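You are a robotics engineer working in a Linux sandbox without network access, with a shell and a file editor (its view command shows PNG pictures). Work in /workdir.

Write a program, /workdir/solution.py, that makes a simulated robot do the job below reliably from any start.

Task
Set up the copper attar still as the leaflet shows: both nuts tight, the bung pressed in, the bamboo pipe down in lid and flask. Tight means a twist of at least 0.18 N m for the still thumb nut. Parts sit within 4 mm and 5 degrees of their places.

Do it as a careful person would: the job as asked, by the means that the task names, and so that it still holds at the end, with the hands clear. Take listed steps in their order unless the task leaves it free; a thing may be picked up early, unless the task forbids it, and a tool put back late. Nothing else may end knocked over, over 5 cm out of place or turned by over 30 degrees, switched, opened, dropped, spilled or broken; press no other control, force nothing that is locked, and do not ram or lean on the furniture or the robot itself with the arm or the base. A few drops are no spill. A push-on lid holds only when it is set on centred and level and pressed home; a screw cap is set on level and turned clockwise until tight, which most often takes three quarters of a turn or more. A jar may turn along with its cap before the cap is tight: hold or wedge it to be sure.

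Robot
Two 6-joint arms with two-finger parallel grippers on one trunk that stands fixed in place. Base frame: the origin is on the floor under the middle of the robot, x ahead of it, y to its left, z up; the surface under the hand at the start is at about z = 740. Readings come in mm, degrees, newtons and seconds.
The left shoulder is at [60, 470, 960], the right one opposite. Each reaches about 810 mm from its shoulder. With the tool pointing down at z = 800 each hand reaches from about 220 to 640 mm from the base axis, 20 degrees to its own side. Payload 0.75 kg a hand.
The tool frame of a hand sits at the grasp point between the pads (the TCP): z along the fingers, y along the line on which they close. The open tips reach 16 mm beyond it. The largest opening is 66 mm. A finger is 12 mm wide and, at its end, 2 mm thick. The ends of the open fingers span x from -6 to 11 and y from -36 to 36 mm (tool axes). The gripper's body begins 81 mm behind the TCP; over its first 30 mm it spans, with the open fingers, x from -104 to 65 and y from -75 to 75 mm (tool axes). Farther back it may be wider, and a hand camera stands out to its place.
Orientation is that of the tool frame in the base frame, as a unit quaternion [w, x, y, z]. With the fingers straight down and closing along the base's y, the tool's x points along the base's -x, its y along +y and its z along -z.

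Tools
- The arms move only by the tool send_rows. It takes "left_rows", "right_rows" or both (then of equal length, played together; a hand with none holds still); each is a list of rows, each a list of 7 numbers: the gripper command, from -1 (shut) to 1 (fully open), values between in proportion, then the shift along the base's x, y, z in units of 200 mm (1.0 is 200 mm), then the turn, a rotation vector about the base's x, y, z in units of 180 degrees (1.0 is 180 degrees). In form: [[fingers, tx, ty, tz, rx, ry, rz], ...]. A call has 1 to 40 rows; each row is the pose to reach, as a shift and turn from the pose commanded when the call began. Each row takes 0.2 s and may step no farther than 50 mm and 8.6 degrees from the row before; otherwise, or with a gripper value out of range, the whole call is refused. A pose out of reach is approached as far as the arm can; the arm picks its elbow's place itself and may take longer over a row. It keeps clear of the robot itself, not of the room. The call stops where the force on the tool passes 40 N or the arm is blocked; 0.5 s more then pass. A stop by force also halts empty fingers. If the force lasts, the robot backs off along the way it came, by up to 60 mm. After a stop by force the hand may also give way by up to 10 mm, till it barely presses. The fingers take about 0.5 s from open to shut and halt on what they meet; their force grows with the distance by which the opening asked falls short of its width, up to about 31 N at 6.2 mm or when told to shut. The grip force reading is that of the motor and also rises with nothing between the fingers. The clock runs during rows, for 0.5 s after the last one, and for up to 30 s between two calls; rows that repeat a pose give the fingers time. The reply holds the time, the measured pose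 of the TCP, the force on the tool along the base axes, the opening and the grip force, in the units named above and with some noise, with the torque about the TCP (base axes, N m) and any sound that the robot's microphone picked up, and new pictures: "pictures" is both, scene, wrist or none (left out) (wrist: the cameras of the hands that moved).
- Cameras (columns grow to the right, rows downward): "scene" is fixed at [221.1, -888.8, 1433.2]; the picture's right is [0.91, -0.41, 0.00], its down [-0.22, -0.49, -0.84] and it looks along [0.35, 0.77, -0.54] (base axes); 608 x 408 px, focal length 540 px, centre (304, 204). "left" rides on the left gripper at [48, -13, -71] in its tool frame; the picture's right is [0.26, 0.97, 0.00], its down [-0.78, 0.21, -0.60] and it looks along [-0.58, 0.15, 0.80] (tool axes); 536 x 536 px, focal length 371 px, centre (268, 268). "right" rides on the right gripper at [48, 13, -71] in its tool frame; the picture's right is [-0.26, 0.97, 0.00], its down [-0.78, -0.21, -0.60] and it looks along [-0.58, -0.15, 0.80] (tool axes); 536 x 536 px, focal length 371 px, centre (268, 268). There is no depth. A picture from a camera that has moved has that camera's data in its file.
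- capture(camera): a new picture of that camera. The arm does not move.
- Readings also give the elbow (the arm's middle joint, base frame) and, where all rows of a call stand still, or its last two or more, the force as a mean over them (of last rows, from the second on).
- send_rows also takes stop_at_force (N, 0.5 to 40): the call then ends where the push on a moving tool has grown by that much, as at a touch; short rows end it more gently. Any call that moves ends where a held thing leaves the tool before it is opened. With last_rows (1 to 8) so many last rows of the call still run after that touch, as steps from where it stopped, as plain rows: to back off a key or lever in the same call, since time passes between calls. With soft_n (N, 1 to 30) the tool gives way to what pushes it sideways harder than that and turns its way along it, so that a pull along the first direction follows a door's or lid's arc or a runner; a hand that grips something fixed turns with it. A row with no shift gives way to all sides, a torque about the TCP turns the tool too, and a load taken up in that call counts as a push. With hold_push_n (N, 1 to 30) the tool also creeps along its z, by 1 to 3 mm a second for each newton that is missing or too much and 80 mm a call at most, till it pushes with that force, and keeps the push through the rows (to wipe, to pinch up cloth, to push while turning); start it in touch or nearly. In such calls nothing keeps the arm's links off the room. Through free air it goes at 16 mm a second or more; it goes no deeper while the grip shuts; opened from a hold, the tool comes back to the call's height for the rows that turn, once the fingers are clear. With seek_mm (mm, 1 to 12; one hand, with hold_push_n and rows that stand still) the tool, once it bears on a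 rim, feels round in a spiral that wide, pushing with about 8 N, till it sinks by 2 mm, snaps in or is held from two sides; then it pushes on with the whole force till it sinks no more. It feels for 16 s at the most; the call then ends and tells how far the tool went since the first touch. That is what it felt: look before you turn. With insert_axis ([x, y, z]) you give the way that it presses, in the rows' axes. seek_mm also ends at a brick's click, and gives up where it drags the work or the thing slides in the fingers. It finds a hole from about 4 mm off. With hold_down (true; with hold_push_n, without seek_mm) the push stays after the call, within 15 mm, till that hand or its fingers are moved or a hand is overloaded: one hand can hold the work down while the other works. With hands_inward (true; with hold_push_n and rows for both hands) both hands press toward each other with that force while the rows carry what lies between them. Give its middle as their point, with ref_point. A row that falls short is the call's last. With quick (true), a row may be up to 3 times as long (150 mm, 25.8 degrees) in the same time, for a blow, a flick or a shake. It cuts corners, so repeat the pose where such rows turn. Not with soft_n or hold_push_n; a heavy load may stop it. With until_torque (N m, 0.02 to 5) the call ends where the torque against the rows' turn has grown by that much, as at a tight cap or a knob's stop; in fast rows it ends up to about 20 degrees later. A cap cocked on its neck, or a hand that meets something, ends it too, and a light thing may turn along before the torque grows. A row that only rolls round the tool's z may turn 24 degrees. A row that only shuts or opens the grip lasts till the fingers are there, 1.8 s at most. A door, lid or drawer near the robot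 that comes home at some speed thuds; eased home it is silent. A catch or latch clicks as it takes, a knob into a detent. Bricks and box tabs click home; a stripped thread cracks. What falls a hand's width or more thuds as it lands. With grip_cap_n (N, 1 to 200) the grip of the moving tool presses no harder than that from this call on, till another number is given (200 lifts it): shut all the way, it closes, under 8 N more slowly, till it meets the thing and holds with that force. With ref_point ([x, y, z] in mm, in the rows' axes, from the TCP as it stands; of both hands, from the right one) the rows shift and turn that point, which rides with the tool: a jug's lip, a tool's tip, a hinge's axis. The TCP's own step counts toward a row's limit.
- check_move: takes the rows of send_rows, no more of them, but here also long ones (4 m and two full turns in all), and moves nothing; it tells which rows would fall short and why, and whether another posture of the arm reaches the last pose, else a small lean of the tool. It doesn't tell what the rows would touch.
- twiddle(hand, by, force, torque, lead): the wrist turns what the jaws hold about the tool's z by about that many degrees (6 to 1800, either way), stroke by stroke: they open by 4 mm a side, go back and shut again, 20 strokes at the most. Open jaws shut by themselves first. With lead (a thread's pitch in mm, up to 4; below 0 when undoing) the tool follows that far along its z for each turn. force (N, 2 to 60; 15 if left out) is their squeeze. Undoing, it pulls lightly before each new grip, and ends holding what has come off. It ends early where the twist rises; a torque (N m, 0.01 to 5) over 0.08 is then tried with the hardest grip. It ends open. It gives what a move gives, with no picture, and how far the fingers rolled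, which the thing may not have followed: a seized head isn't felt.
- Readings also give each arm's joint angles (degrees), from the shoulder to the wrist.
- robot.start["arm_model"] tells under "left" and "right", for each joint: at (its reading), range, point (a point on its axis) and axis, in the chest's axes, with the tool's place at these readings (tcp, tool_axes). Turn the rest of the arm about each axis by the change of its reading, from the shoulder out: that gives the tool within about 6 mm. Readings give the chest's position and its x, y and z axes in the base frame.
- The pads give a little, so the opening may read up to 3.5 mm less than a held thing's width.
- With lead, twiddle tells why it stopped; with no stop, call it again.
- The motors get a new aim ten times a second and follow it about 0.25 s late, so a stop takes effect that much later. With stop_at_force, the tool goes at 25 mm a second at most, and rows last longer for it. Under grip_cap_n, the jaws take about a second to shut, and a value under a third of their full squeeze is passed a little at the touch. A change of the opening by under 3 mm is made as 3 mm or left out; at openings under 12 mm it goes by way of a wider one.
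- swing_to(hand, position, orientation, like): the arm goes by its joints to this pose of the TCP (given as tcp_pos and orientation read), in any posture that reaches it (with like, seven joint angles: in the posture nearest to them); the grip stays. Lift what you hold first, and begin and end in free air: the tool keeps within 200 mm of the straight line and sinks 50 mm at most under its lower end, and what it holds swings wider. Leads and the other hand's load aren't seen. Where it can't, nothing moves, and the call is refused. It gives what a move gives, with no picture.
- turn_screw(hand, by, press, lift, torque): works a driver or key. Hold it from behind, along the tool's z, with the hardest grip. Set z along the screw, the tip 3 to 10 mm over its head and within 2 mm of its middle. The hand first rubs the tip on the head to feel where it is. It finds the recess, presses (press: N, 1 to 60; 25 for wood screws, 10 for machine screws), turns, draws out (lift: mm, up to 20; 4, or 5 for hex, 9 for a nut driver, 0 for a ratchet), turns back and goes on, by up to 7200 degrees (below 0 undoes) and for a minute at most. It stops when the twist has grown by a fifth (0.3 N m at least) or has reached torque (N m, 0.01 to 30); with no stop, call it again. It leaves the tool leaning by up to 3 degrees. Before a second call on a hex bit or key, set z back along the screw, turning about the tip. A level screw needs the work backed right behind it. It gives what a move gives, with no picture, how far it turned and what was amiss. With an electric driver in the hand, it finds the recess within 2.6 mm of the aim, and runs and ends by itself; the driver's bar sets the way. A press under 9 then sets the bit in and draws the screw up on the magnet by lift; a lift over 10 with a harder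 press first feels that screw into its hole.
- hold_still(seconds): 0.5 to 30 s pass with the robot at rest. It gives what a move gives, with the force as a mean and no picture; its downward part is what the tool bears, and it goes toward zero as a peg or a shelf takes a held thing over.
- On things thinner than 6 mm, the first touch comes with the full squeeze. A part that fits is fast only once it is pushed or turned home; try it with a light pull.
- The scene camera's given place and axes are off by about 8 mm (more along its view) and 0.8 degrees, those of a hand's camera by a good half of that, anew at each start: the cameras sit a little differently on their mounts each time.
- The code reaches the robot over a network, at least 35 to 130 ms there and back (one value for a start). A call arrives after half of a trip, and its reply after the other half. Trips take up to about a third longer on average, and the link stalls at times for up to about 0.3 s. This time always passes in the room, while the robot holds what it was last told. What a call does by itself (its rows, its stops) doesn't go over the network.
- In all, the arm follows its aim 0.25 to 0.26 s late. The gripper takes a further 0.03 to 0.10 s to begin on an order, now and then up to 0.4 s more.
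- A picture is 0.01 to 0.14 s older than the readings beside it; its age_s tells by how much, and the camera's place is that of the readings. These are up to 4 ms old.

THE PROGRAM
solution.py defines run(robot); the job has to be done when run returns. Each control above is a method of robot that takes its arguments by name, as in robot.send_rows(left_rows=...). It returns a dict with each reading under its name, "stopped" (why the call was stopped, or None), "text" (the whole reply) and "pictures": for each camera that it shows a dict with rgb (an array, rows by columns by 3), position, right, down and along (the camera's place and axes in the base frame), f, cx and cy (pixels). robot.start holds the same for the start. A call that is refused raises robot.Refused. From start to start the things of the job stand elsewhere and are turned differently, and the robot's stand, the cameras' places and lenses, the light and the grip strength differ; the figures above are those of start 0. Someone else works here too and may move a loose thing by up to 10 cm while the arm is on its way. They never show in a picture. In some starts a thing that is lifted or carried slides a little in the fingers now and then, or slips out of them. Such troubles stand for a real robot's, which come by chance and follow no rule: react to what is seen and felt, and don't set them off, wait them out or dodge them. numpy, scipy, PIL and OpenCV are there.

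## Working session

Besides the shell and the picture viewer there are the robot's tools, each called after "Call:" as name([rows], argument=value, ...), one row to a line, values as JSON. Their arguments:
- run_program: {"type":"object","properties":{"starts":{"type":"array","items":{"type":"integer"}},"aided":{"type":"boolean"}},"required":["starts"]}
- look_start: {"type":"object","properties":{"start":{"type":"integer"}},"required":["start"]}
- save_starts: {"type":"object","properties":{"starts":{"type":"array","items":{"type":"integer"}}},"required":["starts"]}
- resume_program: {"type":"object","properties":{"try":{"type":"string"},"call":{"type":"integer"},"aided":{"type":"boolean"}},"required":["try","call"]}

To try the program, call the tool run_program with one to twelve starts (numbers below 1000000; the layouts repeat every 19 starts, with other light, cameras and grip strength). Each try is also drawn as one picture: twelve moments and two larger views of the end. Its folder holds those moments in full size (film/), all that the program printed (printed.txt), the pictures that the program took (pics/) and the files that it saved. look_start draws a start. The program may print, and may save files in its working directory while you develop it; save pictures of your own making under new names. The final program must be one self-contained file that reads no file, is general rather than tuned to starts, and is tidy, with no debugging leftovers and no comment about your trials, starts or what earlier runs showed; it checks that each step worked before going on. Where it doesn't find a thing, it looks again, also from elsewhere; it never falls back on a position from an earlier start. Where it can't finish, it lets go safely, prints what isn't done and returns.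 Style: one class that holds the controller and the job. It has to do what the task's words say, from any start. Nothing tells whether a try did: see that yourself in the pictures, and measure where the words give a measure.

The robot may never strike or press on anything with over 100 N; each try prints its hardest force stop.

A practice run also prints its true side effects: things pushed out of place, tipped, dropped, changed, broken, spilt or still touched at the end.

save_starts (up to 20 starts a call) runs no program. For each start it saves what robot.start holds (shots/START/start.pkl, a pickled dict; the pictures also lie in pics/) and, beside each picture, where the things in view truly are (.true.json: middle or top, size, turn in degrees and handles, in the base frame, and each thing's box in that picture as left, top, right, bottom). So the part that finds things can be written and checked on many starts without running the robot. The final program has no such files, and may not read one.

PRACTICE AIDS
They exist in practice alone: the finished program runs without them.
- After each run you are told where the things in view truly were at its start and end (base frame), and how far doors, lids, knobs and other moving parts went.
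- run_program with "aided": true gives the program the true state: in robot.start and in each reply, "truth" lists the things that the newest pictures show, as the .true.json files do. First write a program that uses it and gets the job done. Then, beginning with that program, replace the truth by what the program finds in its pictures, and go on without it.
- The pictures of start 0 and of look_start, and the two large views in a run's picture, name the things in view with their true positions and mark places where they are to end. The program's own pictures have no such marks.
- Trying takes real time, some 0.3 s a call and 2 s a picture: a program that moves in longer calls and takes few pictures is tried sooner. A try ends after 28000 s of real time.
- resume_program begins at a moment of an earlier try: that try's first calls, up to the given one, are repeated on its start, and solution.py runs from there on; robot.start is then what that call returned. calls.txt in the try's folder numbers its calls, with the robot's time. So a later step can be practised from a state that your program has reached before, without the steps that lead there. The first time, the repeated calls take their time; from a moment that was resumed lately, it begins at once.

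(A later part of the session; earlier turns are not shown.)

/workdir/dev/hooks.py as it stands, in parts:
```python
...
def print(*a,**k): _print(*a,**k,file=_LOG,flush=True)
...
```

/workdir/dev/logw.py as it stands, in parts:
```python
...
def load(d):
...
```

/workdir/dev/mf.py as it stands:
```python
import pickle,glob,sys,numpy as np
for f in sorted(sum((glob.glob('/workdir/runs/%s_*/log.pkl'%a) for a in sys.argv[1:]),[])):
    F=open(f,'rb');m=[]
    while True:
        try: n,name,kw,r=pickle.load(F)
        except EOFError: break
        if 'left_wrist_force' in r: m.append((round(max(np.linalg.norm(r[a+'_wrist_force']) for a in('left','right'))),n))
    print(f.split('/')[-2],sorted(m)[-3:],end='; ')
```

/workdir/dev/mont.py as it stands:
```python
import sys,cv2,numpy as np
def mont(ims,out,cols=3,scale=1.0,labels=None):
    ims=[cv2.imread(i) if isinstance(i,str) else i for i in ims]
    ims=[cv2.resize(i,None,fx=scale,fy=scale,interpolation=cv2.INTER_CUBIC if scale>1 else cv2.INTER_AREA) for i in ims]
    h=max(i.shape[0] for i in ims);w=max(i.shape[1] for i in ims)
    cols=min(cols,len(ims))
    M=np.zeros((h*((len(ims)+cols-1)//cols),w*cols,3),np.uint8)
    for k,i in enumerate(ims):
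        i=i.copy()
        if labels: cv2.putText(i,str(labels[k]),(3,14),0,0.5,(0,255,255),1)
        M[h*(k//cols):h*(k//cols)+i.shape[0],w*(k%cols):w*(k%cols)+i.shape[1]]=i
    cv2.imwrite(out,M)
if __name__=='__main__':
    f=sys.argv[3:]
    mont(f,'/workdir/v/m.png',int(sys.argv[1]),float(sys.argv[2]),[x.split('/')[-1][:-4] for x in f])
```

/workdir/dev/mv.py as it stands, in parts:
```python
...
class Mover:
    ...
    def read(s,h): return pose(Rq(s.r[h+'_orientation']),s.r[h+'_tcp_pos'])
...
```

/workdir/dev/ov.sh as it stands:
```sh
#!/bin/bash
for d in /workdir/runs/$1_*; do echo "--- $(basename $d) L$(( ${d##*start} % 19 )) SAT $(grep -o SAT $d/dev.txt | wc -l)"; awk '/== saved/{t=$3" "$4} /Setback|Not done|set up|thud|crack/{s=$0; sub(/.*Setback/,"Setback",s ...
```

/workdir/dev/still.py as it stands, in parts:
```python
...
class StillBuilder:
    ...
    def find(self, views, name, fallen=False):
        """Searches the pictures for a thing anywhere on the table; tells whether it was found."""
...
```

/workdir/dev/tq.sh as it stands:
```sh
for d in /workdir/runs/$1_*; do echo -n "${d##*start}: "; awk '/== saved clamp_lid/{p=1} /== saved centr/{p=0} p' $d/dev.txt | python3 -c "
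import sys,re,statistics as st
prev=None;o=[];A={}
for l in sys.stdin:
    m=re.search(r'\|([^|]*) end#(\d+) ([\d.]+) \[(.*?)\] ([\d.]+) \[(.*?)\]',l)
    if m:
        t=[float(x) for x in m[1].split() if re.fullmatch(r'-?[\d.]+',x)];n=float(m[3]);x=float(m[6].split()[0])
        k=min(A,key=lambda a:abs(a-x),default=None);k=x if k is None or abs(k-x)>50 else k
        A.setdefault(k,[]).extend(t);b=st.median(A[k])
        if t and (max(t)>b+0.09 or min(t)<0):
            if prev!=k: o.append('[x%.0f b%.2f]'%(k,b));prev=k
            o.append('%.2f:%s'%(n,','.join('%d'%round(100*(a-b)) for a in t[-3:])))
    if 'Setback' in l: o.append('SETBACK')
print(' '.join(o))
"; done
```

Call:
run_program(starts=[124,128,121,122,126,129,132,143,135])

```text
start 124: the program ran to its end; ended at 2386 s after 1354 calls; force stops 1, the hardest at 40 N; side effects: none; picture: runs/056_start124/film.png
truly, at the start (base frame, mm): clay stove middle [541.0, -49.0, 787.0], turned -91.0 degrees; spirit burner middle [594.0, 366.0, 757.0], turned 119.0 degrees; still pot middle [560.0, 211.0, 800.0], turned -93.0 degrees; steam sieve middle [719.0, 361.0, 785.0], turned -67.0 degrees; petal basket middle [473.0, 422.0, 770.0], turned 105.0 degrees; sealing ring middle [357.0, -17.0, 744.0], turned -81.0 degrees; still lid middle [364.0, 243.0, 766.0], turned -5.0 degrees; cooling tub middle [642.0, -403.0, 772.0], turned -65.0 degrees; receiver flask middle [576.0, -588.0, 802.0], turned -89.0 degrees; bamboo pipe middle [363.0, -364.0, 811.0], turned -77.0 degrees; still thumb nut middle [357.0, -30.0, 748.0], turned -143.0 degrees; still thumb nut middle [375.0, -159.0, 760.0], turned -138.0 degrees; cork bung middle [465.0, -270.0, 752.0], turned -5.0 degrees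; nut holder middle [381.0, -165.0, 750.0], turned -119.0 degrees; pipe holder middle [363.0, -364.0, 782.0], turned -77.0 degrees
truly, at the end (base frame, mm): clay stove middle [543.0, -49.0, 787.0], turned -91.0 degrees; still pot middle [545.0, 36.0, 855.0], turned -94.0 degrees; sealing ring middle [546.0, 37.0, 893.0], turned -82.0 degrees; still lid middle [546.0, 37.0, 923.0], turned -94.0 degrees; cooling tub middle [541.0, -140.0, 787.0], turned -40.0 degrees; receiver flask middle [542.0, -140.0, 822.0], turned -55.0 degrees; bamboo pipe middle [544.0, -52.0, 929.0], turned -91.0 degrees; still thumb nut middle [618.0, 31.0, 908.0], turned -174.0 degrees; still thumb nut middle [472.0, 40.0, 908.0], turned -20.0 degrees; cork bung middle [542.0, -139.0, 884.0], turned -70.0 degrees; pipe holder middle [362.0, -365.0, 782.0], turned -77.0 degrees

start 128: the program ran to its end; ended at 2112 s after 1167 calls; force stops 0; side effects: none; picture: runs/056_start128/film.png
truly, at the start (base frame, mm): clay stove middle [519.0, -2.0, 787.0], turned -84.0 degrees; spirit burner middle [437.0, 390.0, 757.0], turned -165.0 degrees; still pot middle [512.0, 269.0, 800.0], turned -92.0 degrees; steam sieve middle [693.0, 389.0, 785.0], turned 67.0 degrees; petal basket middle [486.0, 493.0, 770.0], turned -123.0 degrees; sealing ring middle [324.0, 79.0, 744.0], turned -75.0 degrees; still lid middle [322.0, 261.0, 766.0], turned -2.0 degrees; cooling tub middle [562.0, -273.0, 772.0], turned -73.0 degrees; receiver flask middle [582.0, -446.0, 802.0], turned -112.0 degrees; bamboo pipe middle [332.0, -376.0, 811.0], turned -69.0 degrees; still thumb nut middle [286.0, -225.0, 748.0], turned -180.0 degrees; still thumb nut middle [326.0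, 108.0, 748.0], turned -141.0 degrees; cork bung middle [309.0, -160.0, 752.0], turned -42.0 degrees; nut holder middle [310.0, -65.0, 750.0], turned -90.0 degrees; pipe holder middle [332.0, -376.0, 782.0], turned -69.0 degrees
truly, at the end (base frame, mm): clay stove middle [519.0, -2.0, 787.0], turned -84.0 degrees; still pot middle [510.0, 83.0, 855.0], turned -83.0 degrees; sealing ring middle [510.0, 85.0, 893.0], turned -82.0 degrees; still lid middle [512.0, 82.0, 923.0], turned -83.0 degrees; cooling tub middle [530.0, -93.0, 787.0], turned -150.0 degrees; receiver flask middle [530.0, -93.0, 822.0], turned -156.0 degrees; bamboo pipe middle [520.0, -6.0, 929.0], turned -84.0 degrees; still thumb nut middle [438.0, 74.0, 908.0], turned -40.0 degrees; still thumb nut middle [583.0, 93.0, 908.0], turned 126.0 degrees; cork bung middle [530.0, -93.0, 884.0], turned 28.0 degrees; pipe holder middle [331.0, -376.0, 782.0], turned -69.0 degrees

start 121: the program ran to its end; ended at 2338 s after 1283 calls; force stops 0; side effects: none; picture: runs/056_start121/film.png
truly, at the start (base frame, mm): clay stove middle [505.0, -35.0, 787.0], turned -88.0 degrees; spirit burner middle [293.0, 401.0, 757.0], turned 110.0 degrees; still pot middle [489.0, 241.0, 800.0], turned -89.0 degrees; steam sieve middle [610.0, 377.0, 785.0], turned -88.0 degrees; petal basket middle [433.0, 414.0, 770.0], turned -20.0 degrees; sealing ring middle [323.0, 23.0, 744.0], turned -90.0 degrees; still lid middle [314.0, 207.0, 766.0], turned -8.0 degrees; cooling tub middle [494.0, -318.0, 772.0], turned -174.0 degrees; receiver flask middle [545.0, -472.0, 802.0], turned -27.0 degrees; bamboo pipe middle [383.0, -391.0, 811.0], turned -89.0 degrees; still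 thumb nut middle [305.0, -352.0, 748.0], turned -78.0 degrees; still thumb nut middle [377.0, 12.0, 756.0], turned 45.0 degrees; cork bung middle [372.0, -162.0, 752.0], turned 14.0 degrees; nut holder middle [310.0, -115.0, 750.0], turned -90.0 degrees; pipe holder middle [383.0, -391.0, 782.0], turned -89.0 degrees
truly, at the end (base frame, mm): clay stove middle [505.0, -35.0, 787.0], turned -88.0 degrees; still pot middle [501.0, 50.0, 855.0], turned -87.0 degrees; sealing ring middle [502.0, 49.0, 893.0], turned -75.0 degrees; still lid middle [503.0, 50.0, 923.0], turned 93.0 degrees; cooling tub middle [508.0, -126.0, 787.0], turned 91.0 degrees; receiver flask middle [508.0, -127.0, 822.0], turned 105.0 degrees; bamboo pipe middle [505.0, -39.0, 929.0], turned -88.0 degrees; still thumb nut middle [574.0, 53.0, 908.0], turned -40.0 degrees; still thumb nut middle [428.0, 47.0, 908.0], turned 145.0 degrees; cork bung middle [508.0, -127.0, 884.0], turned 102.0 degrees; pipe holder middle [382.0, -391.0, 782.0], turned -90.0 degrees

start 122: the program ran to its end; ended at 2404 s after 1273 calls; force stops 0; side effects: none; picture: runs/056_start122/film.png
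truly, at the start (base frame, mm): clay stove middle [515.0, -50.0, 787.0], turned -90.0 degrees; spirit burner middle [376.0, 428.0, 757.0], turned 14.0 degrees; still pot middle [579.0, 210.0, 800.0], turned -86.0 degrees; steam sieve middle [467.0, 360.0, 785.0], turned 179.0 degrees; petal basket middle [665.0, 368.0, 770.0], turned -1.0 degrees; sealing ring middle [339.0, 27.0, 744.0], turned -92.0 degrees; still lid middle [341.0, 240.0, 766.0], turned 0.0 degrees; cooling tub middle [607.0, -325.0, 772.0], turned -16.0 degrees; receiver flask middle [560.0, -490.0, 802.0], turned 179.0 degrees; bamboo pipe middle [394.0, -392.0, 811.0], turned -92.0 degrees; still thumb nut middle [637.0, -68.0, 748.0], turned 47.0 degrees; still thumb nut middle [382.0, 56.0, 756.0], turned -96.0 degrees; cork bung middle [324.0, -346.0, 752.0], turned -20.0 degrees; nut holder middle [360.0, -115.0, 750.0], turned -90.0 degrees; pipe holder middle [394.0, -392.0, 782.0], turned -92.0 degrees
truly, at the end (base frame, mm): clay stove middle [515.0, -50.0, 787.0], turned -90.0 degrees; still pot middle [514.0, 36.0, 855.0], turned -89.0 degrees; sealing ring middle [513.0, 36.0, 893.0], turned -73.0 degrees; still lid middle [515.0, 36.0, 923.0], turned 90.0 degrees; cooling tub middle [515.0, -141.0, 787.0], turned 9.0 degrees; receiver flask middle [515.0, -142.0, 822.0], turned -141.0 degrees; bamboo pipe middle [515.0, -53.0, 930.0], turned -90.0 degrees; still thumb nut middle [587.0, 37.0, 908.0], turned 21.0 degrees; still thumb nut middle [441.0, 35.0, 908.0], turned -148.0 degrees; cork bung middle [515.0, -141.0, 884.0], turned 88.0 degrees; pipe holder middle [392.0, -392.0, 782.0], turned -92.0 degrees

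start 126: the program ran to its end; ended at 2028 s after 1093 calls; force stops 0; side effects: none; picture: runs/056_start126/film.png
truly, at the start (base frame, mm): clay stove middle [474.0, -121.0, 787.0], turned -87.0 degrees; spirit burner middle [301.0, 352.0, 757.0], turned 28.0 degrees; still pot middle [540.0, 196.0, 800.0], turned -84.0 degrees; steam sieve middle [536.0, 386.0, 785.0], turned 116.0 degrees; petal basket middle [410.0, 353.0, 770.0], turned 0.0 degrees; sealing ring middle [303.0, -28.0, 744.0], turned -87.0 degrees; still lid middle [314.0, 174.0, 766.0], turned 13.0 degrees; cooling tub middle [657.0, -324.0, 772.0], turned 177.0 degrees; receiver flask middle [643.0, -532.0, 802.0], turned 130.0 degrees; bamboo pipe middle [379.0, -458.0, 811.0], turned -82.0 degrees; still thumb nut middle [247.0, -185.0, 748.0], turned -6.0 degrees; still thumb nut middle [315.0, -294.0, 748.0], turned 92.0 degrees; cork bung middle [284.0, -480.0, 752.0], turned -166.0 degrees; nut holder middle [310.0, -165.0, 750.0], turned -90.0 degrees; pipe holder middle [379.0, -458.0, 782.0], turned -82.0 degrees
truly, at the end (base frame, mm): clay stove middle [474.0, -121.0, 787.0], turned -87.0 degrees; still pot middle [470.0, -35.0, 855.0], turned -88.0 degrees; sealing ring middle [470.0, -35.0, 893.0], turned -90.0 degrees; still lid middle [471.0, -33.0, 923.0], turned -88.0 degrees; cooling tub middle [478.0, -212.0, 787.0], turned 128.0 degrees; receiver flask middle [478.0, -212.0, 822.0], turned 179.0 degrees; bamboo pipe middle [474.0, -123.0, 932.0], turned -88.0 degrees; still thumb nut middle [543.0, -32.0, 908.0], turned 131.0 degrees; still thumb nut middle [397.0, -38.0, 908.0], turned -143.0 degrees; cork bung middle [478.0,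 -212.0, 884.0], turned 83.0 degrees; pipe holder middle [379.0, -458.0, 782.0], turned -82.0 degrees

start 129: the program ran to its end; ended at 2873 s after 1536 calls; force stops 0; side effects: none; picture: runs/056_start129/film.png
truly, at the start (base frame, mm): clay stove middle [526.0, 7.0, 787.0], turned 95.0 degrees; still pot middle [538.0, 270.0, 800.0], turned -91.0 degrees; steam sieve middle [649.0, 452.0, 785.0], turned -5.0 degrees; petal basket middle [472.0, 541.0, 770.0], turned 1.0 degrees; sealing ring middle [306.0, 81.0, 744.0], turned -96.0 degrees; still lid middle [300.0, 302.0, 766.0], turned -1.0 degrees; cooling tub middle [555.0, -292.0, 772.0], turned -93.0 degrees; receiver flask middle [490.0, -470.0, 802.0], turned 160.0 degrees; bamboo pipe middle [384.0, -332.0, 811.0], turned -95.0 degrees; still thumb nut middle [263.0, -131.0, 748.0], turned 170.0 degrees; still thumb nut middle [242.0, 107.0, 751.0], turned 105.0 degrees; cork bung middle [386.0, -124.0, 752.0], turned -108.0 degrees; nut holder middle [310.0, -65.0, 750.0], turned -90.0 degrees; pipe holder middle [384.0, -332.0, 782.0], turned -95.0 degrees
truly, at the end (base frame, mm): clay stove middle [526.0, 7.0, 787.0], turned 95.0 degrees; still pot middle [533.0, -78.0, 855.0], turned 97.0 degrees; sealing ring middle [534.0, -77.0, 893.0], turned -130.0 degrees; still lid middle [534.0, -78.0, 923.0], turned 96.0 degrees; cooling tub middle [517.0, 98.0, 787.0], turned 112.0 degrees; receiver flask middle [518.0, 98.0, 822.0], turned -82.0 degrees; bamboo pipe middle [526.0, 11.0, 929.0], turned 95.0 degrees; still thumb nut middle [460.0, -87.0, 908.0], turned -17.0 degrees; still thumb nut middle [605.0, -70.0, 908.0], turned -161.0 degrees; cork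 bung middle [518.0, 98.0, 884.0], turned -60.0 degrees; pipe holder middle [384.0, -332.0, 782.0], turned -95.0 degrees

start 132: the program ran to its end; ended at 2272 s after 1229 calls; force stops 0; side effects: none; picture: runs/056_start132/film.png
truly, at the start (base frame, mm): clay stove middle [605.0, 53.0, 787.0], turned -93.0 degrees; spirit burner middle [422.0, 466.0, 757.0], turned -167.0 degrees; still pot middle [632.0, 330.0, 800.0], turned -92.0 degrees; steam sieve middle [761.0, 488.0, 785.0], turned -11.0 degrees; petal basket middle [521.0, 484.0, 770.0], turned 90.0 degrees; sealing ring middle [401.0, 129.0, 744.0], turned -94.0 degrees; still lid middle [425.0, 306.0, 766.0], turned 4.0 degrees; cooling tub middle [680.0, -224.0, 772.0], turned 10.0 degrees; receiver flask middle [604.0, -442.0, 802.0], turned 14.0 degrees; bamboo pipe middle [402.0, -293.0, 811.0], turned -73.0 degrees; still thumb nut middle [350.0, 19.0, 748.0], turned -71.0 degrees; still thumb nut middle [533.0, -222.0, 748.0], turned -177.0 degrees; cork bung middle [400.0, -136.0, 752.0], turned 1.0 degrees; nut holder middle [410.0, -15.0, 750.0], turned -90.0 degrees; pipe holder middle [402.0, -293.0, 782.0], turned -73.0 degrees
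truly, at the end (base frame, mm): clay stove middle [606.0, 53.0, 787.0], turned -93.0 degrees; still pot middle [613.0, 137.0, 855.0], turned -95.0 degrees; still lid middle [611.0, 138.0, 923.0], turned -96.0 degrees; cooling tub middle [600.0, -37.0, 787.0], turned 27.0 degrees; receiver flask middle [601.0, -38.0, 822.0], turned -9.0 degrees; bamboo pipe middle [607.0, 50.0, 928.0], turned -93.0 degrees; still thumb nut middle [540.0, 144.0, 908.0], turned -58.0 degrees; still thumb nut middle [685.0, 131.0, 908.0], turned 132.0 degrees; cork bung middle [601.0, -38.0, 884.0], turned 59.0 degrees; pipe holder middle [402.0, -293.0, 782.0], turned -73.0 degrees

start 143: the program ran to its end; ended at 2173 s after 1227 calls; force stops 0; side effects: none; picture: runs/056_start143/film.png
truly, at the start (base frame, mm): clay stove middle [541.0, -49.0, 787.0], turned -91.0 degrees; spirit burner middle [594.0, 366.0, 757.0], turned 119.0 degrees; still pot middle [560.0, 211.0, 800.0], turned -93.0 degrees; steam sieve middle [719.0, 361.0, 785.0], turned -67.0 degrees; petal basket middle [473.0, 422.0, 770.0], turned 105.0 degrees; sealing ring middle [357.0, -17.0, 744.0], turned -81.0 degrees; still lid middle [364.0, 243.0, 766.0], turned -5.0 degrees; cooling tub middle [642.0, -403.0, 772.0], turned -65.0 degrees; receiver flask middle [577.0, -587.0, 802.0], turned -89.0 degrees; bamboo pipe middle [363.0, -364.0, 811.0], turned -77.0 degrees; still thumb nut middle [357.0, -30.0, 748.0], turned -143.0 degrees; still thumb nut middle [375.0, -159.0, 760.0], turned -138.0 degrees; cork bung middle [465.0, -270.0, 752.0], turned -5.0 degrees; nut holder middle [381.0, -164.0, 750.0], turned -119.0 degrees; pipe holder middle [363.0, -364.0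, 782.0], turned -77.0 degrees
truly, at the end (base frame, mm): clay stove middle [541.0, -49.0, 787.0], turned -91.0 degrees; still pot middle [541.0, 38.0, 855.0], turned -90.0 degrees; sealing ring middle [542.0, 37.0, 893.0], turned -76.0 degrees; still lid middle [542.0, 37.0, 923.0], turned -90.0 degrees; cooling tub middle [539.0, -139.0, 787.0], turned -45.0 degrees; receiver flask middle [539.0, -140.0, 822.0], turned -55.0 degrees; bamboo pipe middle [541.0, -52.0, 929.0], turned -91.0 degrees; still thumb nut middle [614.0, 38.0, 908.0], turned -167.0 degrees; still thumb nut middle [468.0, 37.0, 908.0], turned -15.0 degrees; cork bung middle [539.0, -140.0, 884.0], turned -69.0 degrees; pipe holder middle [362.0, -364.0, 782.0], turned -77.0 degrees

start 135: the program ran to its end; ended at 2051 s after 1077 calls; force stops 0; side effects: none; picture: runs/056_start135/film.png
truly, at the start (base frame, mm): clay stove middle [416.0, -57.0, 787.0], turned -90.0 degrees; spirit burner middle [251.0, 492.0, 757.0], turned 34.0 degrees; still pot middle [447.0, 209.0, 800.0], turned -100.0 degrees; steam sieve middle [477.0, 455.0, 785.0], turned -89.0 degrees; petal basket middle [371.0, 388.0, 770.0], turned 91.0 degrees; sealing ring middle [248.0, 19.0, 744.0], turned -96.0 degrees; still lid middle [255.0, 223.0, 766.0], turned -8.0 degrees; cooling tub middle [429.0, -316.0, 772.0], turned 171.0 degrees; receiver flask middle [411.0, -452.0, 802.0], turned 175.0 degrees; bamboo pipe middle [277.0, -417.0, 811.0], turned -78.0 degrees; still thumb nut middle [537.0, -151.0, 748.0], turned 88.0 degrees; still thumb nut middle [239.0, -4.0, 748.0], turned -89.0 degrees; cork bung middle [576.0, -219.0, 752.0], turned -65.0 degrees; nut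 holder middle [260.0, -115.0, 750.0], turned -90.0 degrees; pipe holder middle [277.0, -417.0, 782.0], turned -78.0 degrees
truly, at the end (base frame, mm): clay stove middle [416.0, -57.0, 787.0], turned -90.0 degrees; still pot middle [415.0, 30.0, 855.0], turned -90.0 degrees; sealing ring middle [413.0, 31.0, 893.0], turned -57.0 degrees; still lid middle [416.0, 31.0, 923.0], turned -90.0 degrees; cooling tub middle [417.0, -147.0, 787.0], turned 27.0 degrees; receiver flask middle [417.0, -147.0, 822.0], turned 90.0 degrees; bamboo pipe middle [417.0, -58.0, 931.0], turned -89.0 degrees; still thumb nut middle [488.0, 29.0, 908.0], turned 96.0 degrees; still thumb nut middle [342.0, 30.0, 908.0], turned 20.0 degrees; cork bung middle [417.0, -147.0, 884.0], turned -69.0 degrees; pipe holder middle [276.0, -417.0, 782.0], turned -78.0 degrees
```

```bash
cd /workdir; cp -r src bak/src_056; bash dev/ov.sh 056; bash dev/tq.sh 056 | cut -c1-330; (cd dev; python3 mf.py 056); for d in runs/056_*; do s=${d##*start}; o=$(awk '/saved centr_pot/{f=1} /saved insta_tub/{f=0} f' $d/dev.txt | grep -o "  pot \[[^]]*\] \[[^]]*\]\|plan lid [a-z]*" | sed 's/  pot //; s/plan lid \(.\).*/\1/; s/\[ */[/g; s/  */ /g' | tr '\n' ' '); echo "$s L$((s%19)) slips $(grep -c SLIP $d/dev.txt): $o"; echo -n "     "; grep -o "span.*" $d/dev.txt | tr '\n' ' '; grep -o "misfit.*" $d/dev.txt | tail -1;done
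```

```text
--- 056_start121 L7 SAT 0
insta_nut 2: Setback: the nut 2 isn't where it was.
insta_pipe call: The still is set up.
--- 056_start122 L8 SAT 2
insta_pipe call: The still is set up.
--- 056_start124 L10 SAT 2
clamp_lid call: Setback: the nut 2 isn't where it was.
insta_pipe call: The still is set up.
--- 056_start126 L12 SAT 1
insta_tub call: Setback: the tub isn't where it was.
insta_pipe call: The still is set up.
--- 056_start128 L14 SAT 2
insta_pipe call: The still is set up.
--- 056_start129 L15 SAT 1
insta_lid call: Setback: the left arm stopped: stopped in row 4 (left hand): the held thing left the tool; the commanded pose is now the measured 
insta_pipe call: The still is set up.
--- 056_start132 L18 SAT 0
insta_pipe call: The still is set up.
--- 056_start135 L2 SAT 0
insta_pipe call: The still is set up.
--- 056_start143 L10 SAT 0
insta_pipe call: The still is set up.
121: [x574 b0.11] 6.32:11,22 6.36:27 6.40:17 6.44:35 [x431 b0.14] 6.03:7,7,19 6.07:26 6.11:26
122: [x582 b0.10] 6.17:1,0,12 6.29:12,7,12 6.33:29 [x439 b0.11] 5.79:10,5,3 6.00:11,12,15 6.04:22 6.08:21 6.13:14 6.21:12,35 6.25:35
124: SETBACK [x613 b0.09] 5.10:12,4 5.68:1,-16 6.14:16 6.18:23 6.22:15 6.26:26 [x471 b0.12] 6.01:6,12,18 6.06:34
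126: [x538 b0.13] 6.17:15 6.25:7,20 6.29:25 6.33:23 [x399 b0.14] 6.01:10,11,15 6.06:24 6.10:20 6.14:24
128: [x580 b0.12] 6.22:4,12,10 6.26:20 6.31:29 [x439 b0.13] 5.99:-2,8,17 6.07:10,25 6.11:41
129: [x608 b0.12] 6.19:8,24 6.24:23 6.28:30 [x471 b0.11] 5.97:11,11,17 6.01:21 6.06:20 6.14:11,31 6.18:33
132: [x677 b0.11] 6.01:27 6.08:12,23 6.13:22 [x539 b0.13] 5.93:10,10,14 5.97:20 6.01:22 6.06:18 6.14:12,31 6.18:36
135: [x484 b0.11] 6.17:8,7,18 6.21:17 6.29:8,23 6.33:19 6.38:20 6.42:23 6.46:28 [x346 b0.11] 5.90:5,11,14 5.94:16 6.03:13,20 6.07:26 6.11:28
143: [x611 b0.10] 5.71:-13,0 6.08:20 6.13:30 [x472 b0.12] 5.93:4,9,15 6.01:13,20 6.06:33
056_start121 [(21, 831), (21, 1210), (21, 1252)]; 056_start122 [(27, 998), (29, 1173), (30, 997)]; 056_start124 [(21, 1200), (22, 124), (24, 1201)]; 056_start126 [(25, 845), (29, 842), (29, 1026)]; 056_start128 [(25, 830), (26, 902), (36, 826)]; 056_start129 [(23, 1136), (24, 1135), (26, 1134)]; 056_start132 [(23, 703), (23, 713), (25, 1154)]; 056_start135 [(19, 739), (19, 835), (19, 836)]; 056_start143 [(26, 985), (26, 986), (27, 984)]; 121 L7 slips 0: [0.4 5. ] [0.6 5.5] l [-0.4 -0.1] [-0.2 0.2] 
     span [-85.5   0.3] [91.6 -0.4] [91.8 -0.8] misfit 1.3 z-3.6 t1.9
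122 L8 slips 0: [1.1 1.5] [1.3 2.4] l [-1.6 -0.8] [-1.8 -0.4] 
     span [-87.   -0.2] [90.6 -0.4] [91.8 -1.2] misfit 1.1 z-2.0 t1.5
124 L10 slips 3: [0. 0.1] [-1. 1.1] 
     span [-86.2   1. ] [90.5  1. ] [89.7  1.6] span [-86.    0.6] [90.8  0.2] [90.8  0.5] span [-86.3   1.2] [90.9  0.3] [91.5  1.1] misfit 1.6 z-4.2 t2.2
126 L12 slips 0: [0.4 4. ] [-1. 5.] r [-1.2 -0.1] [-2.4 0.8] 
     span [-86.8   0.7] [91.6 -1.2] [92.6 -1.3] misfit 0.2 z-1.1 t0.4
128 L14 slips 0: [-0.3 5.1] [-0.3 5. ] l [1.4 4.6] [1.4 4.9] l [-0.3 0.5] [-0.1 1.1] 
     span [-84.7   1. ] [91.1  0.3] [92.2 -0. ] misfit 0.6 z-3.0 t0.9
129 L15 slips 0: [0.1 -1.5] [0.2 -2.5] r [-0.5 1. ] [-0.5 0.2] 
     span [-85.5   0.2] [90.   0.5] [90.9 -0.2] span [-85.7  -0. ] [90.6  0.5] [90.9 -0.6] span [-85.7   0.3] [91.3  1.2] [91.8  0.5] misfit 1.1 z-3.9 t1.2
132 L18 slips 0: [0. 2.1] [-0.5 1.2] 
     span [-85.5   0.8] [90.5 -0.4] [91.6  0.4] misfit 1.4 z-4.0 t2.5
135 L2 slips 0: [0. -3.6] [-0.5 -2.3] l [-1.6 -0.5] [-2.2 0.4] 
     span [-87.3   0.4] [90.4  0.5] [90.7  0.7] misfit 0.6 z-1.7 t0.8
143 L10 slips 1: [-1.3 -4.6] [0.7 -2.9] l [-0.1 0. ] [-0.3 0.3] 
     span [-85.1   0.1] [90.9 -0.1] [92.  -0.7] misfit 1.5 z-3.6 t1.9
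```

```bash
cd /workdir; grep -n -B3 -A6 "SLIP" runs/056_start124/dev.txt | cut -c1-330; cd dev; cat > q124.py <<'E'
from off import *
L=load('/workdir/runs/056_start124')
ns=[e[0] for e in L if e[3].get('stopped')]
for e in L:
    if any(-3<=e[0]-n<=2 for n in ns):
        r=e[3]
        print(e[0],e[1],{k:(len(v) if isinstance(v,list) else v) for k,v in e[2].items()}, r.get('left_tcp_pos'),r.get('left_finger_gap'),r.get('left_finger_force'),r.get('left_torque'),r.get('left_wrist_force'),r.get('stopped'))
E
python3 q124.py
```

```text
108-  nut 1 [0.92, 0.91] | 0.10 0.11 end#585 4.96 [ 3.2  3.9 -1.6] 24.5 [465.   40.4 903.8]
109- | 0.15 end#588 5.01 [ 1.   0.9 -0.9] 24.8 [465.   40.4 903.8]
110-  nut 2 [0.4, 0.9] 18.9/4.0 8.9/2.2 -5.4/0.7 -0.7/1.2 |  nut 2 [0.45, 0.44, 0.4] -1.9/4.1 -2.9/3.8 -2.4/5.0 -0.8/4.7 -0.0/2.5 -7.9/4.3 4.7/4.2 4.5/2.4 0.8/3.6 0.4/3.7 0.4/3.7 -0.1/3.6 2.3/3.2 -4.3/4.1 -1.9/6.1 -4.4/4.1 4.7/3.9 -4.6/3.9 6.2/3.6 0.7/4.2 0.6/3.5 0.4/3.8 | 0.11 end#623 0.10 [1.2 1.3 1.3] 25.6 [612.8  35.6 906.5]
111: -9.6/3.8 -5.6/5.2 3.4/3.7 2.1/4.4 -1.2/3.4 -1.5/3.7 -2.1/3.3 -3.7/2.4 -3.0/4.8 6.3/4.8 11.1/4.4 4.6/4.0 -4.6/5.7 3.9/3.5 2.8/2.7 -8.8/4.0 -2.5/4.6 -5.3/4.6 -7.1/4.5 -4.2/4.7 -2.5/5.1 0.0/4.6 | SLIP 647
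112-  nut 2 [0.15, 0.9]Setback: the nut 2 isn't where it was.
113-  stove [0.84, 0.91]  lid [0.35, 0.85]  lid [0.92, 0.89]  nut 1 [0.93, 0.89]  nut 2 [0.52, 0.88]  pot [0.2 4.1] [-1.2  4.1]
114-  misfit 4.7 z1.1 t0.0
115-  nut 2 [0.89, 0.86] 23.6/1.0 10.9/1.4 -2.2/1.2 -1.6/1.0 3.3/1.2 4.6/1.5 2.4/0.8 0.7/0.4 |  nut 2 [0.94, 0.92] -0.8/3.3 -1.0/1.6 | 0.07 end#680 0.18 [-0.3  1.5 -0. ] 25.9 [625.1  33.2 905.7]
116- | 0.08 end#682 0.26 [-0.1  0.7  1.3] 25.9 [625.1  33.2 905.7]
117- -0.1/2.9 -2.9/1.5 -3.9/1.6 -1.3/1.0 | 0.08 end#688 0.35 [-0.1  1.7 -0.6] 25.9 [625.1  33.2 905.7]
--
186-  nut 2 [0.94, 0.91] | 0.09 0.14 end#887 6.10 [1.3 4.2 3. ] 24.8 [621.9  39.9 900.7]
187-  nut 2 [0.4, 0.91] | 0.25 end#891 6.14 [0.4 0.5 1.3] 25.6 [621.9  35.2 901.1]
188-  nut 2 [0.94, 0.91] | 0.32 end#895 6.18 [-0.6  0.6  2.1] 24.8 [621.9  35.1 901.1]
189:  nut 2 [0.92, 0.9] | SLIP 899
190-  nut 2 [0.91, 0.9] 18.1/1.0 13.3/0.1 -2.5/1.3 -1.2/2.2 5.9/0.4 8.5/2.1 3.3/1.1 -1.9/0.8 4.1/1.0 4.2/1.2 -3.3/1.1 4.3/1.6 3.2/1.9 -2.0/0.9 -0.1/1.0 |  nut 2 [0.92, 0.88] -0.7/4.0 -0.5/3.4 0.1/0.9 | 0.24 end#928 6.22 [0.3 0.6 1.2] 25.6 [622.   34.7 901.2]
191:  nut 2 [0.94, 0.91] -0.3/2.9 -4.8/1.1 0.3/0.6 | SLIP 935
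192-  nut 2 [0.92, 0.88] 23.8/1.5 11.2/1.4 7.4/0.7 2.5/0.2 2.5/0.3 -3.0/0.2 0.6/1.3 |  nut 2 [0.92, 0.91] -0.7/2.7 0.4/1.2 | 0.35 end#955 6.26 [-0.3 -0.2  1.5] 25.6 [622.3  34.6 901.2]
193-  nut 1 [0.5, 0.88] 15.1/1.5 13.4/2.1!2 6.7/0.4!2 2.5/0.2!1 1.6/0.4!2 |  nut 1 [0.89, 0.88] | 0.11 0.11 0.13 0.13 0.09 0.12 0.10 end#974 5.29 [-0.1  1.8  1. ] 24.5 [477.6  42.  902.4]
194- -0.5/1.9 -1.2/0.4 | 0.13 0.16 0.14 0.13 0.15 0.16 0.11 end#985 5.57 [-0.6  0.4 -0.5] 24.8 [477.6  42.  902.4]
195-  nut 1 [0.39, 0.9] | 0.13 0.16 0.12 0.13 0.17 0.18 0.21 end#995 5.85 [-0.6  0.7  0.4] 24.8 [475.4  41.8 901.9]
196-  nut 1 [0.47, 0.88] | 0.19 0.18 0.24 0.30 end#1002 6.01 [ 1.3 -0.4  0.1] 24.5 [473.5  42.  901.2]
197-  nut 1 [0.84, 0.91] | 0.46 end#1005 6.06 [0.5 1.6 0. ] 24.5 [473.5  40.7 901.3]
644 send_rows {'left_rows': 4} [600.8, 37.3, 925.9] 33.5 0.2 [0.06, 0.11, -0.1] [12.1, -11.0, -0.7] None
645 send_rows {'left_rows': 4} [600.8, 37.9, 927.6] 33.5 0.5 [0.0, -0.06, 0.01] [4.0, -5.1, -2.2] None
646 send_rows {'left_rows': 4} [601.1, 37.6, 930.1] 33.5 0.4 [-0.06, -0.06, 0.01] [-2.4, 2.0, -3.4] None
647 send_rows {'left_rows': 9} [600.4, 33.5, 919.0] 18.7 2.8 [0.14, 0.26, 0.28] [4.7, -2.8, 3.7] stopped in row 9 (left hand): the force on the tool passed its limit at 40 N (the readings are from after the stop); the commanded pose is now the measured one
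648 send_rows {'left_rows': 3} [598.6, 30.9, 921.6] 23.0 0.1 [-0.08, -0.04, 0.03] [-14.2, 11.1, -1.8] None
649 send_rows {'left_rows': 3} [599.3, 30.1, 920.1] 28.8 0.0 [0.16, 0.15, 0.16] [7.9, -6.4, 5.0] None
896 send_rows {'left_rows': 5} [616.5, 37.0, 925.2] 33.8 0.2 [0.05, 0.1, 0.01] [4.4, -3.9, 0.6] None
897 capture {'camera': 'left'} None None None None None None
898 send_rows {'left_rows': 8} [612.1, 33.5, 924.1] 33.8 0.1 [-0.07, -0.04, -0.09] [-10.7, 11.2, -0.8] None
899 send_rows {'left_rows': 5} [618.6, 37.7, 930.5] 18.0 0.4 [-0.09, -0.04, -0.06] [0.9, 0.6, -0.1] stopped in row 5 (left hand): the held thing left the tool; the commanded pose is now the measured one
900 send_rows {'left_rows': 3} [618.2, 37.5, 930.3] 22.0 0.0 [0.01, -0.07, -0.01] [-2.2, 1.4, -1.3] None
901 send_rows {'left_rows': 3} [618.0, 36.9, 930.1] 28.1 0.1 [-0.01, -0.11, 0.02] [-4.4, 3.7, -0.8] None
932 send_rows {'left_rows': 2} [615.7, 35.5, 923.5] 33.5 0.0 [-0.04, -0.01, -0.06] [-12.1, 11.0, -0.5] None
933 send_rows {'left_rows': 2} [614.0, 34.7, 919.1] 33.5 0.2 [-0.03, -0.07, 0.05] [-8.7, 9.2, -2.0] None
934 send_rows {'left_rows': 3} [613.8, 34.3, 924.2] 33.5 0.1 [-0.09, -0.1, 0.05] [-6.3, 5.6, -0.9] None
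935 send_rows {'left_rows': 5} [616.6, 35.4, 930.1] 18.7 0.4 [-0.04, -0.01, 0.01] [-0.5, 0.3, -0.8] stopped in row 5 (left hand): the held thing left the tool; the commanded pose is now the measured one
936 send_rows {'left_rows': 3} [616.8, 35.8, 929.9] 23.0 0.4 [0.01, -0.13, -0.02] [-3.4, 2.9, -0.3] None
937 send_rows {'left_rows': 3} [616.7, 35.8, 929.9] 28.8 0.0 [0.03, -0.11, -0.05] [-2.6, 1.9, -0.9] None
```

```bash
cd /workdir; python3 - <<'E'
import glob,re,numpy as np
S=[];low=[]
for f in sorted(glob.glob('runs/0[45]*_start*/dev.txt')):
    if f<'runs/049': continue
    t=open(f).read()
    if 'saved clamp_lid' not in t: continue
    t=t[t.index('saved clamp_lid'):]; t=t[:t.find('saved centr')] if 'saved centr' in t else t
    for l in t.split('\n'):
        if l.startswith('  nut'):
            for m in re.finditer(r'nut \d \[([^\]]*)\]',l):
                s=max(map(float,m[1].split(',')));S.append(s)
                if s<0.7: low.append((f[5:-8],s))
print(len(S),np.percentile(S,[0.1,1,5,25,50]));print(low)
S=[];low=[]
for f in sorted(glob.glob('runs/0[45]*_start*/dev.txt')):
    if f<'runs/052': continue
    for l in open(f):
        for m in re.finditer(r'  lid \[([^\]]*)\]',l):
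            s=max(map(float,m[1].split(',')));S.append(s)
            if s<0.65: low.append((f[5:-8],s))
print(len(S),np.percentile(S,[0.1,1,5,25,50]));print(low)
E
```

```text
1633 [0.61688 0.74    0.86    0.9     0.91   ]
[('050_start57', 0.67), ('050_start57', 0.69), ('050_start57', 0.65), ('050_start57', 0.67), ('052_start103', 0.68), ('052_start103', 0.66), ('056_start122', 0.56), ('056_start124', 0.45)]
782 [0.35839 0.7281  0.8     0.88    0.92   ]
[('052_start108', 0.4), ('056_start129', 0.21)]
```

```bash
cd /workdir; grep -n -B2 -A2 "lid \[0.[0-3][0-9]*, 0.[0-4][0-9]*, 0.[0-4]" runs/052_start108/dev.txt | cut -c1-300; awk '/saved insta_lid/{f=1} /saved insta_nut 1/{f=0} f' runs/056_start129/dev.txt | cut -c1-300
```

```text
70- plan lid left cost 2.4 tilt 9 w 26 at (315,280,740) lean 0 
71-Setback: the lid isn't where it was.
72:  lid [0.05, 0.06, 0.4]  close#365 lid False 0.46
73-  find lid True (401.2,271.3,740.0) lean 0
74-  lid [0.97, 0.94]  close#378 lid True 0.97
== saved insta_lid call 516 t=892 cpu 103
  misfit 486.9 z-154.7 t0.2
 plan lid left cost 12.7 tilt 49 w 26 at (307,302,740) lean 0 
  confirm#519 0.94 31.2/1.9 15.4/2.8 8.3/3.0 5.3/1.2!1 |  confirm#524 0.94 2.9/1.0 1.4/0.5 -0.3/0.5 |  gap 25.4
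Setback: the left arm stopped: stopped in row 4 (left hand): the held thing left the tool; the commanded pose is now the measured one.
  lid [0.08, 0.1, 0.21]  close#541 lid False 0.27
  find lid True (310.0,305.8,740.0) lean 0
  lid [0.96, 0.93]  close#554 lid True 0.96
  misfit 490.8 z-155.0 t0.2
 plan lid left cost 12.7 tilt 49 w 26 at (310,306,740) lean 0 
  confirm#558 0.95 31.5/0.7 16.2/2.9 9.4/2.4 5.9/0.3 |  confirm#563 0.95 3.3/0.3 2.1/0.2 -0.4/0.3 |  gap 25.4
  pot [0.88, 0.85]  lid [0.93, 0.91]  hold#578 (0.4,0.0,-0.6,0.0,-0.1,-0.5)
 40.5/0.5 29.2/0.6 |  pot [0.88, 0.86]  lid [0.94, 0.91]  hold#582 (0.2,-0.0,-0.6,0.0,-0.2,-0.4)
 25.8/0.4 26.4/1.1 21.6/2.3 21.9/1.4 21.0/1.8 21.1/0.5 | 11.5/1.2 7.5/0.8 3.7/0.7 0.7/1.1 |  pot [0.88, 0.83]  lid [0.94, 0.91]  hold#594 (0.2,-0.1,-0.5,0.0,-0.3,-0.4)
  misfit 1.1 z0.7 t0.3
  lid [0.93, 0.9]  pot [0.83, 0.82]  lid [0.93, 0.9]  misfit 0.9 z0.5 t0.3
  inspect#604 0.93 True
```

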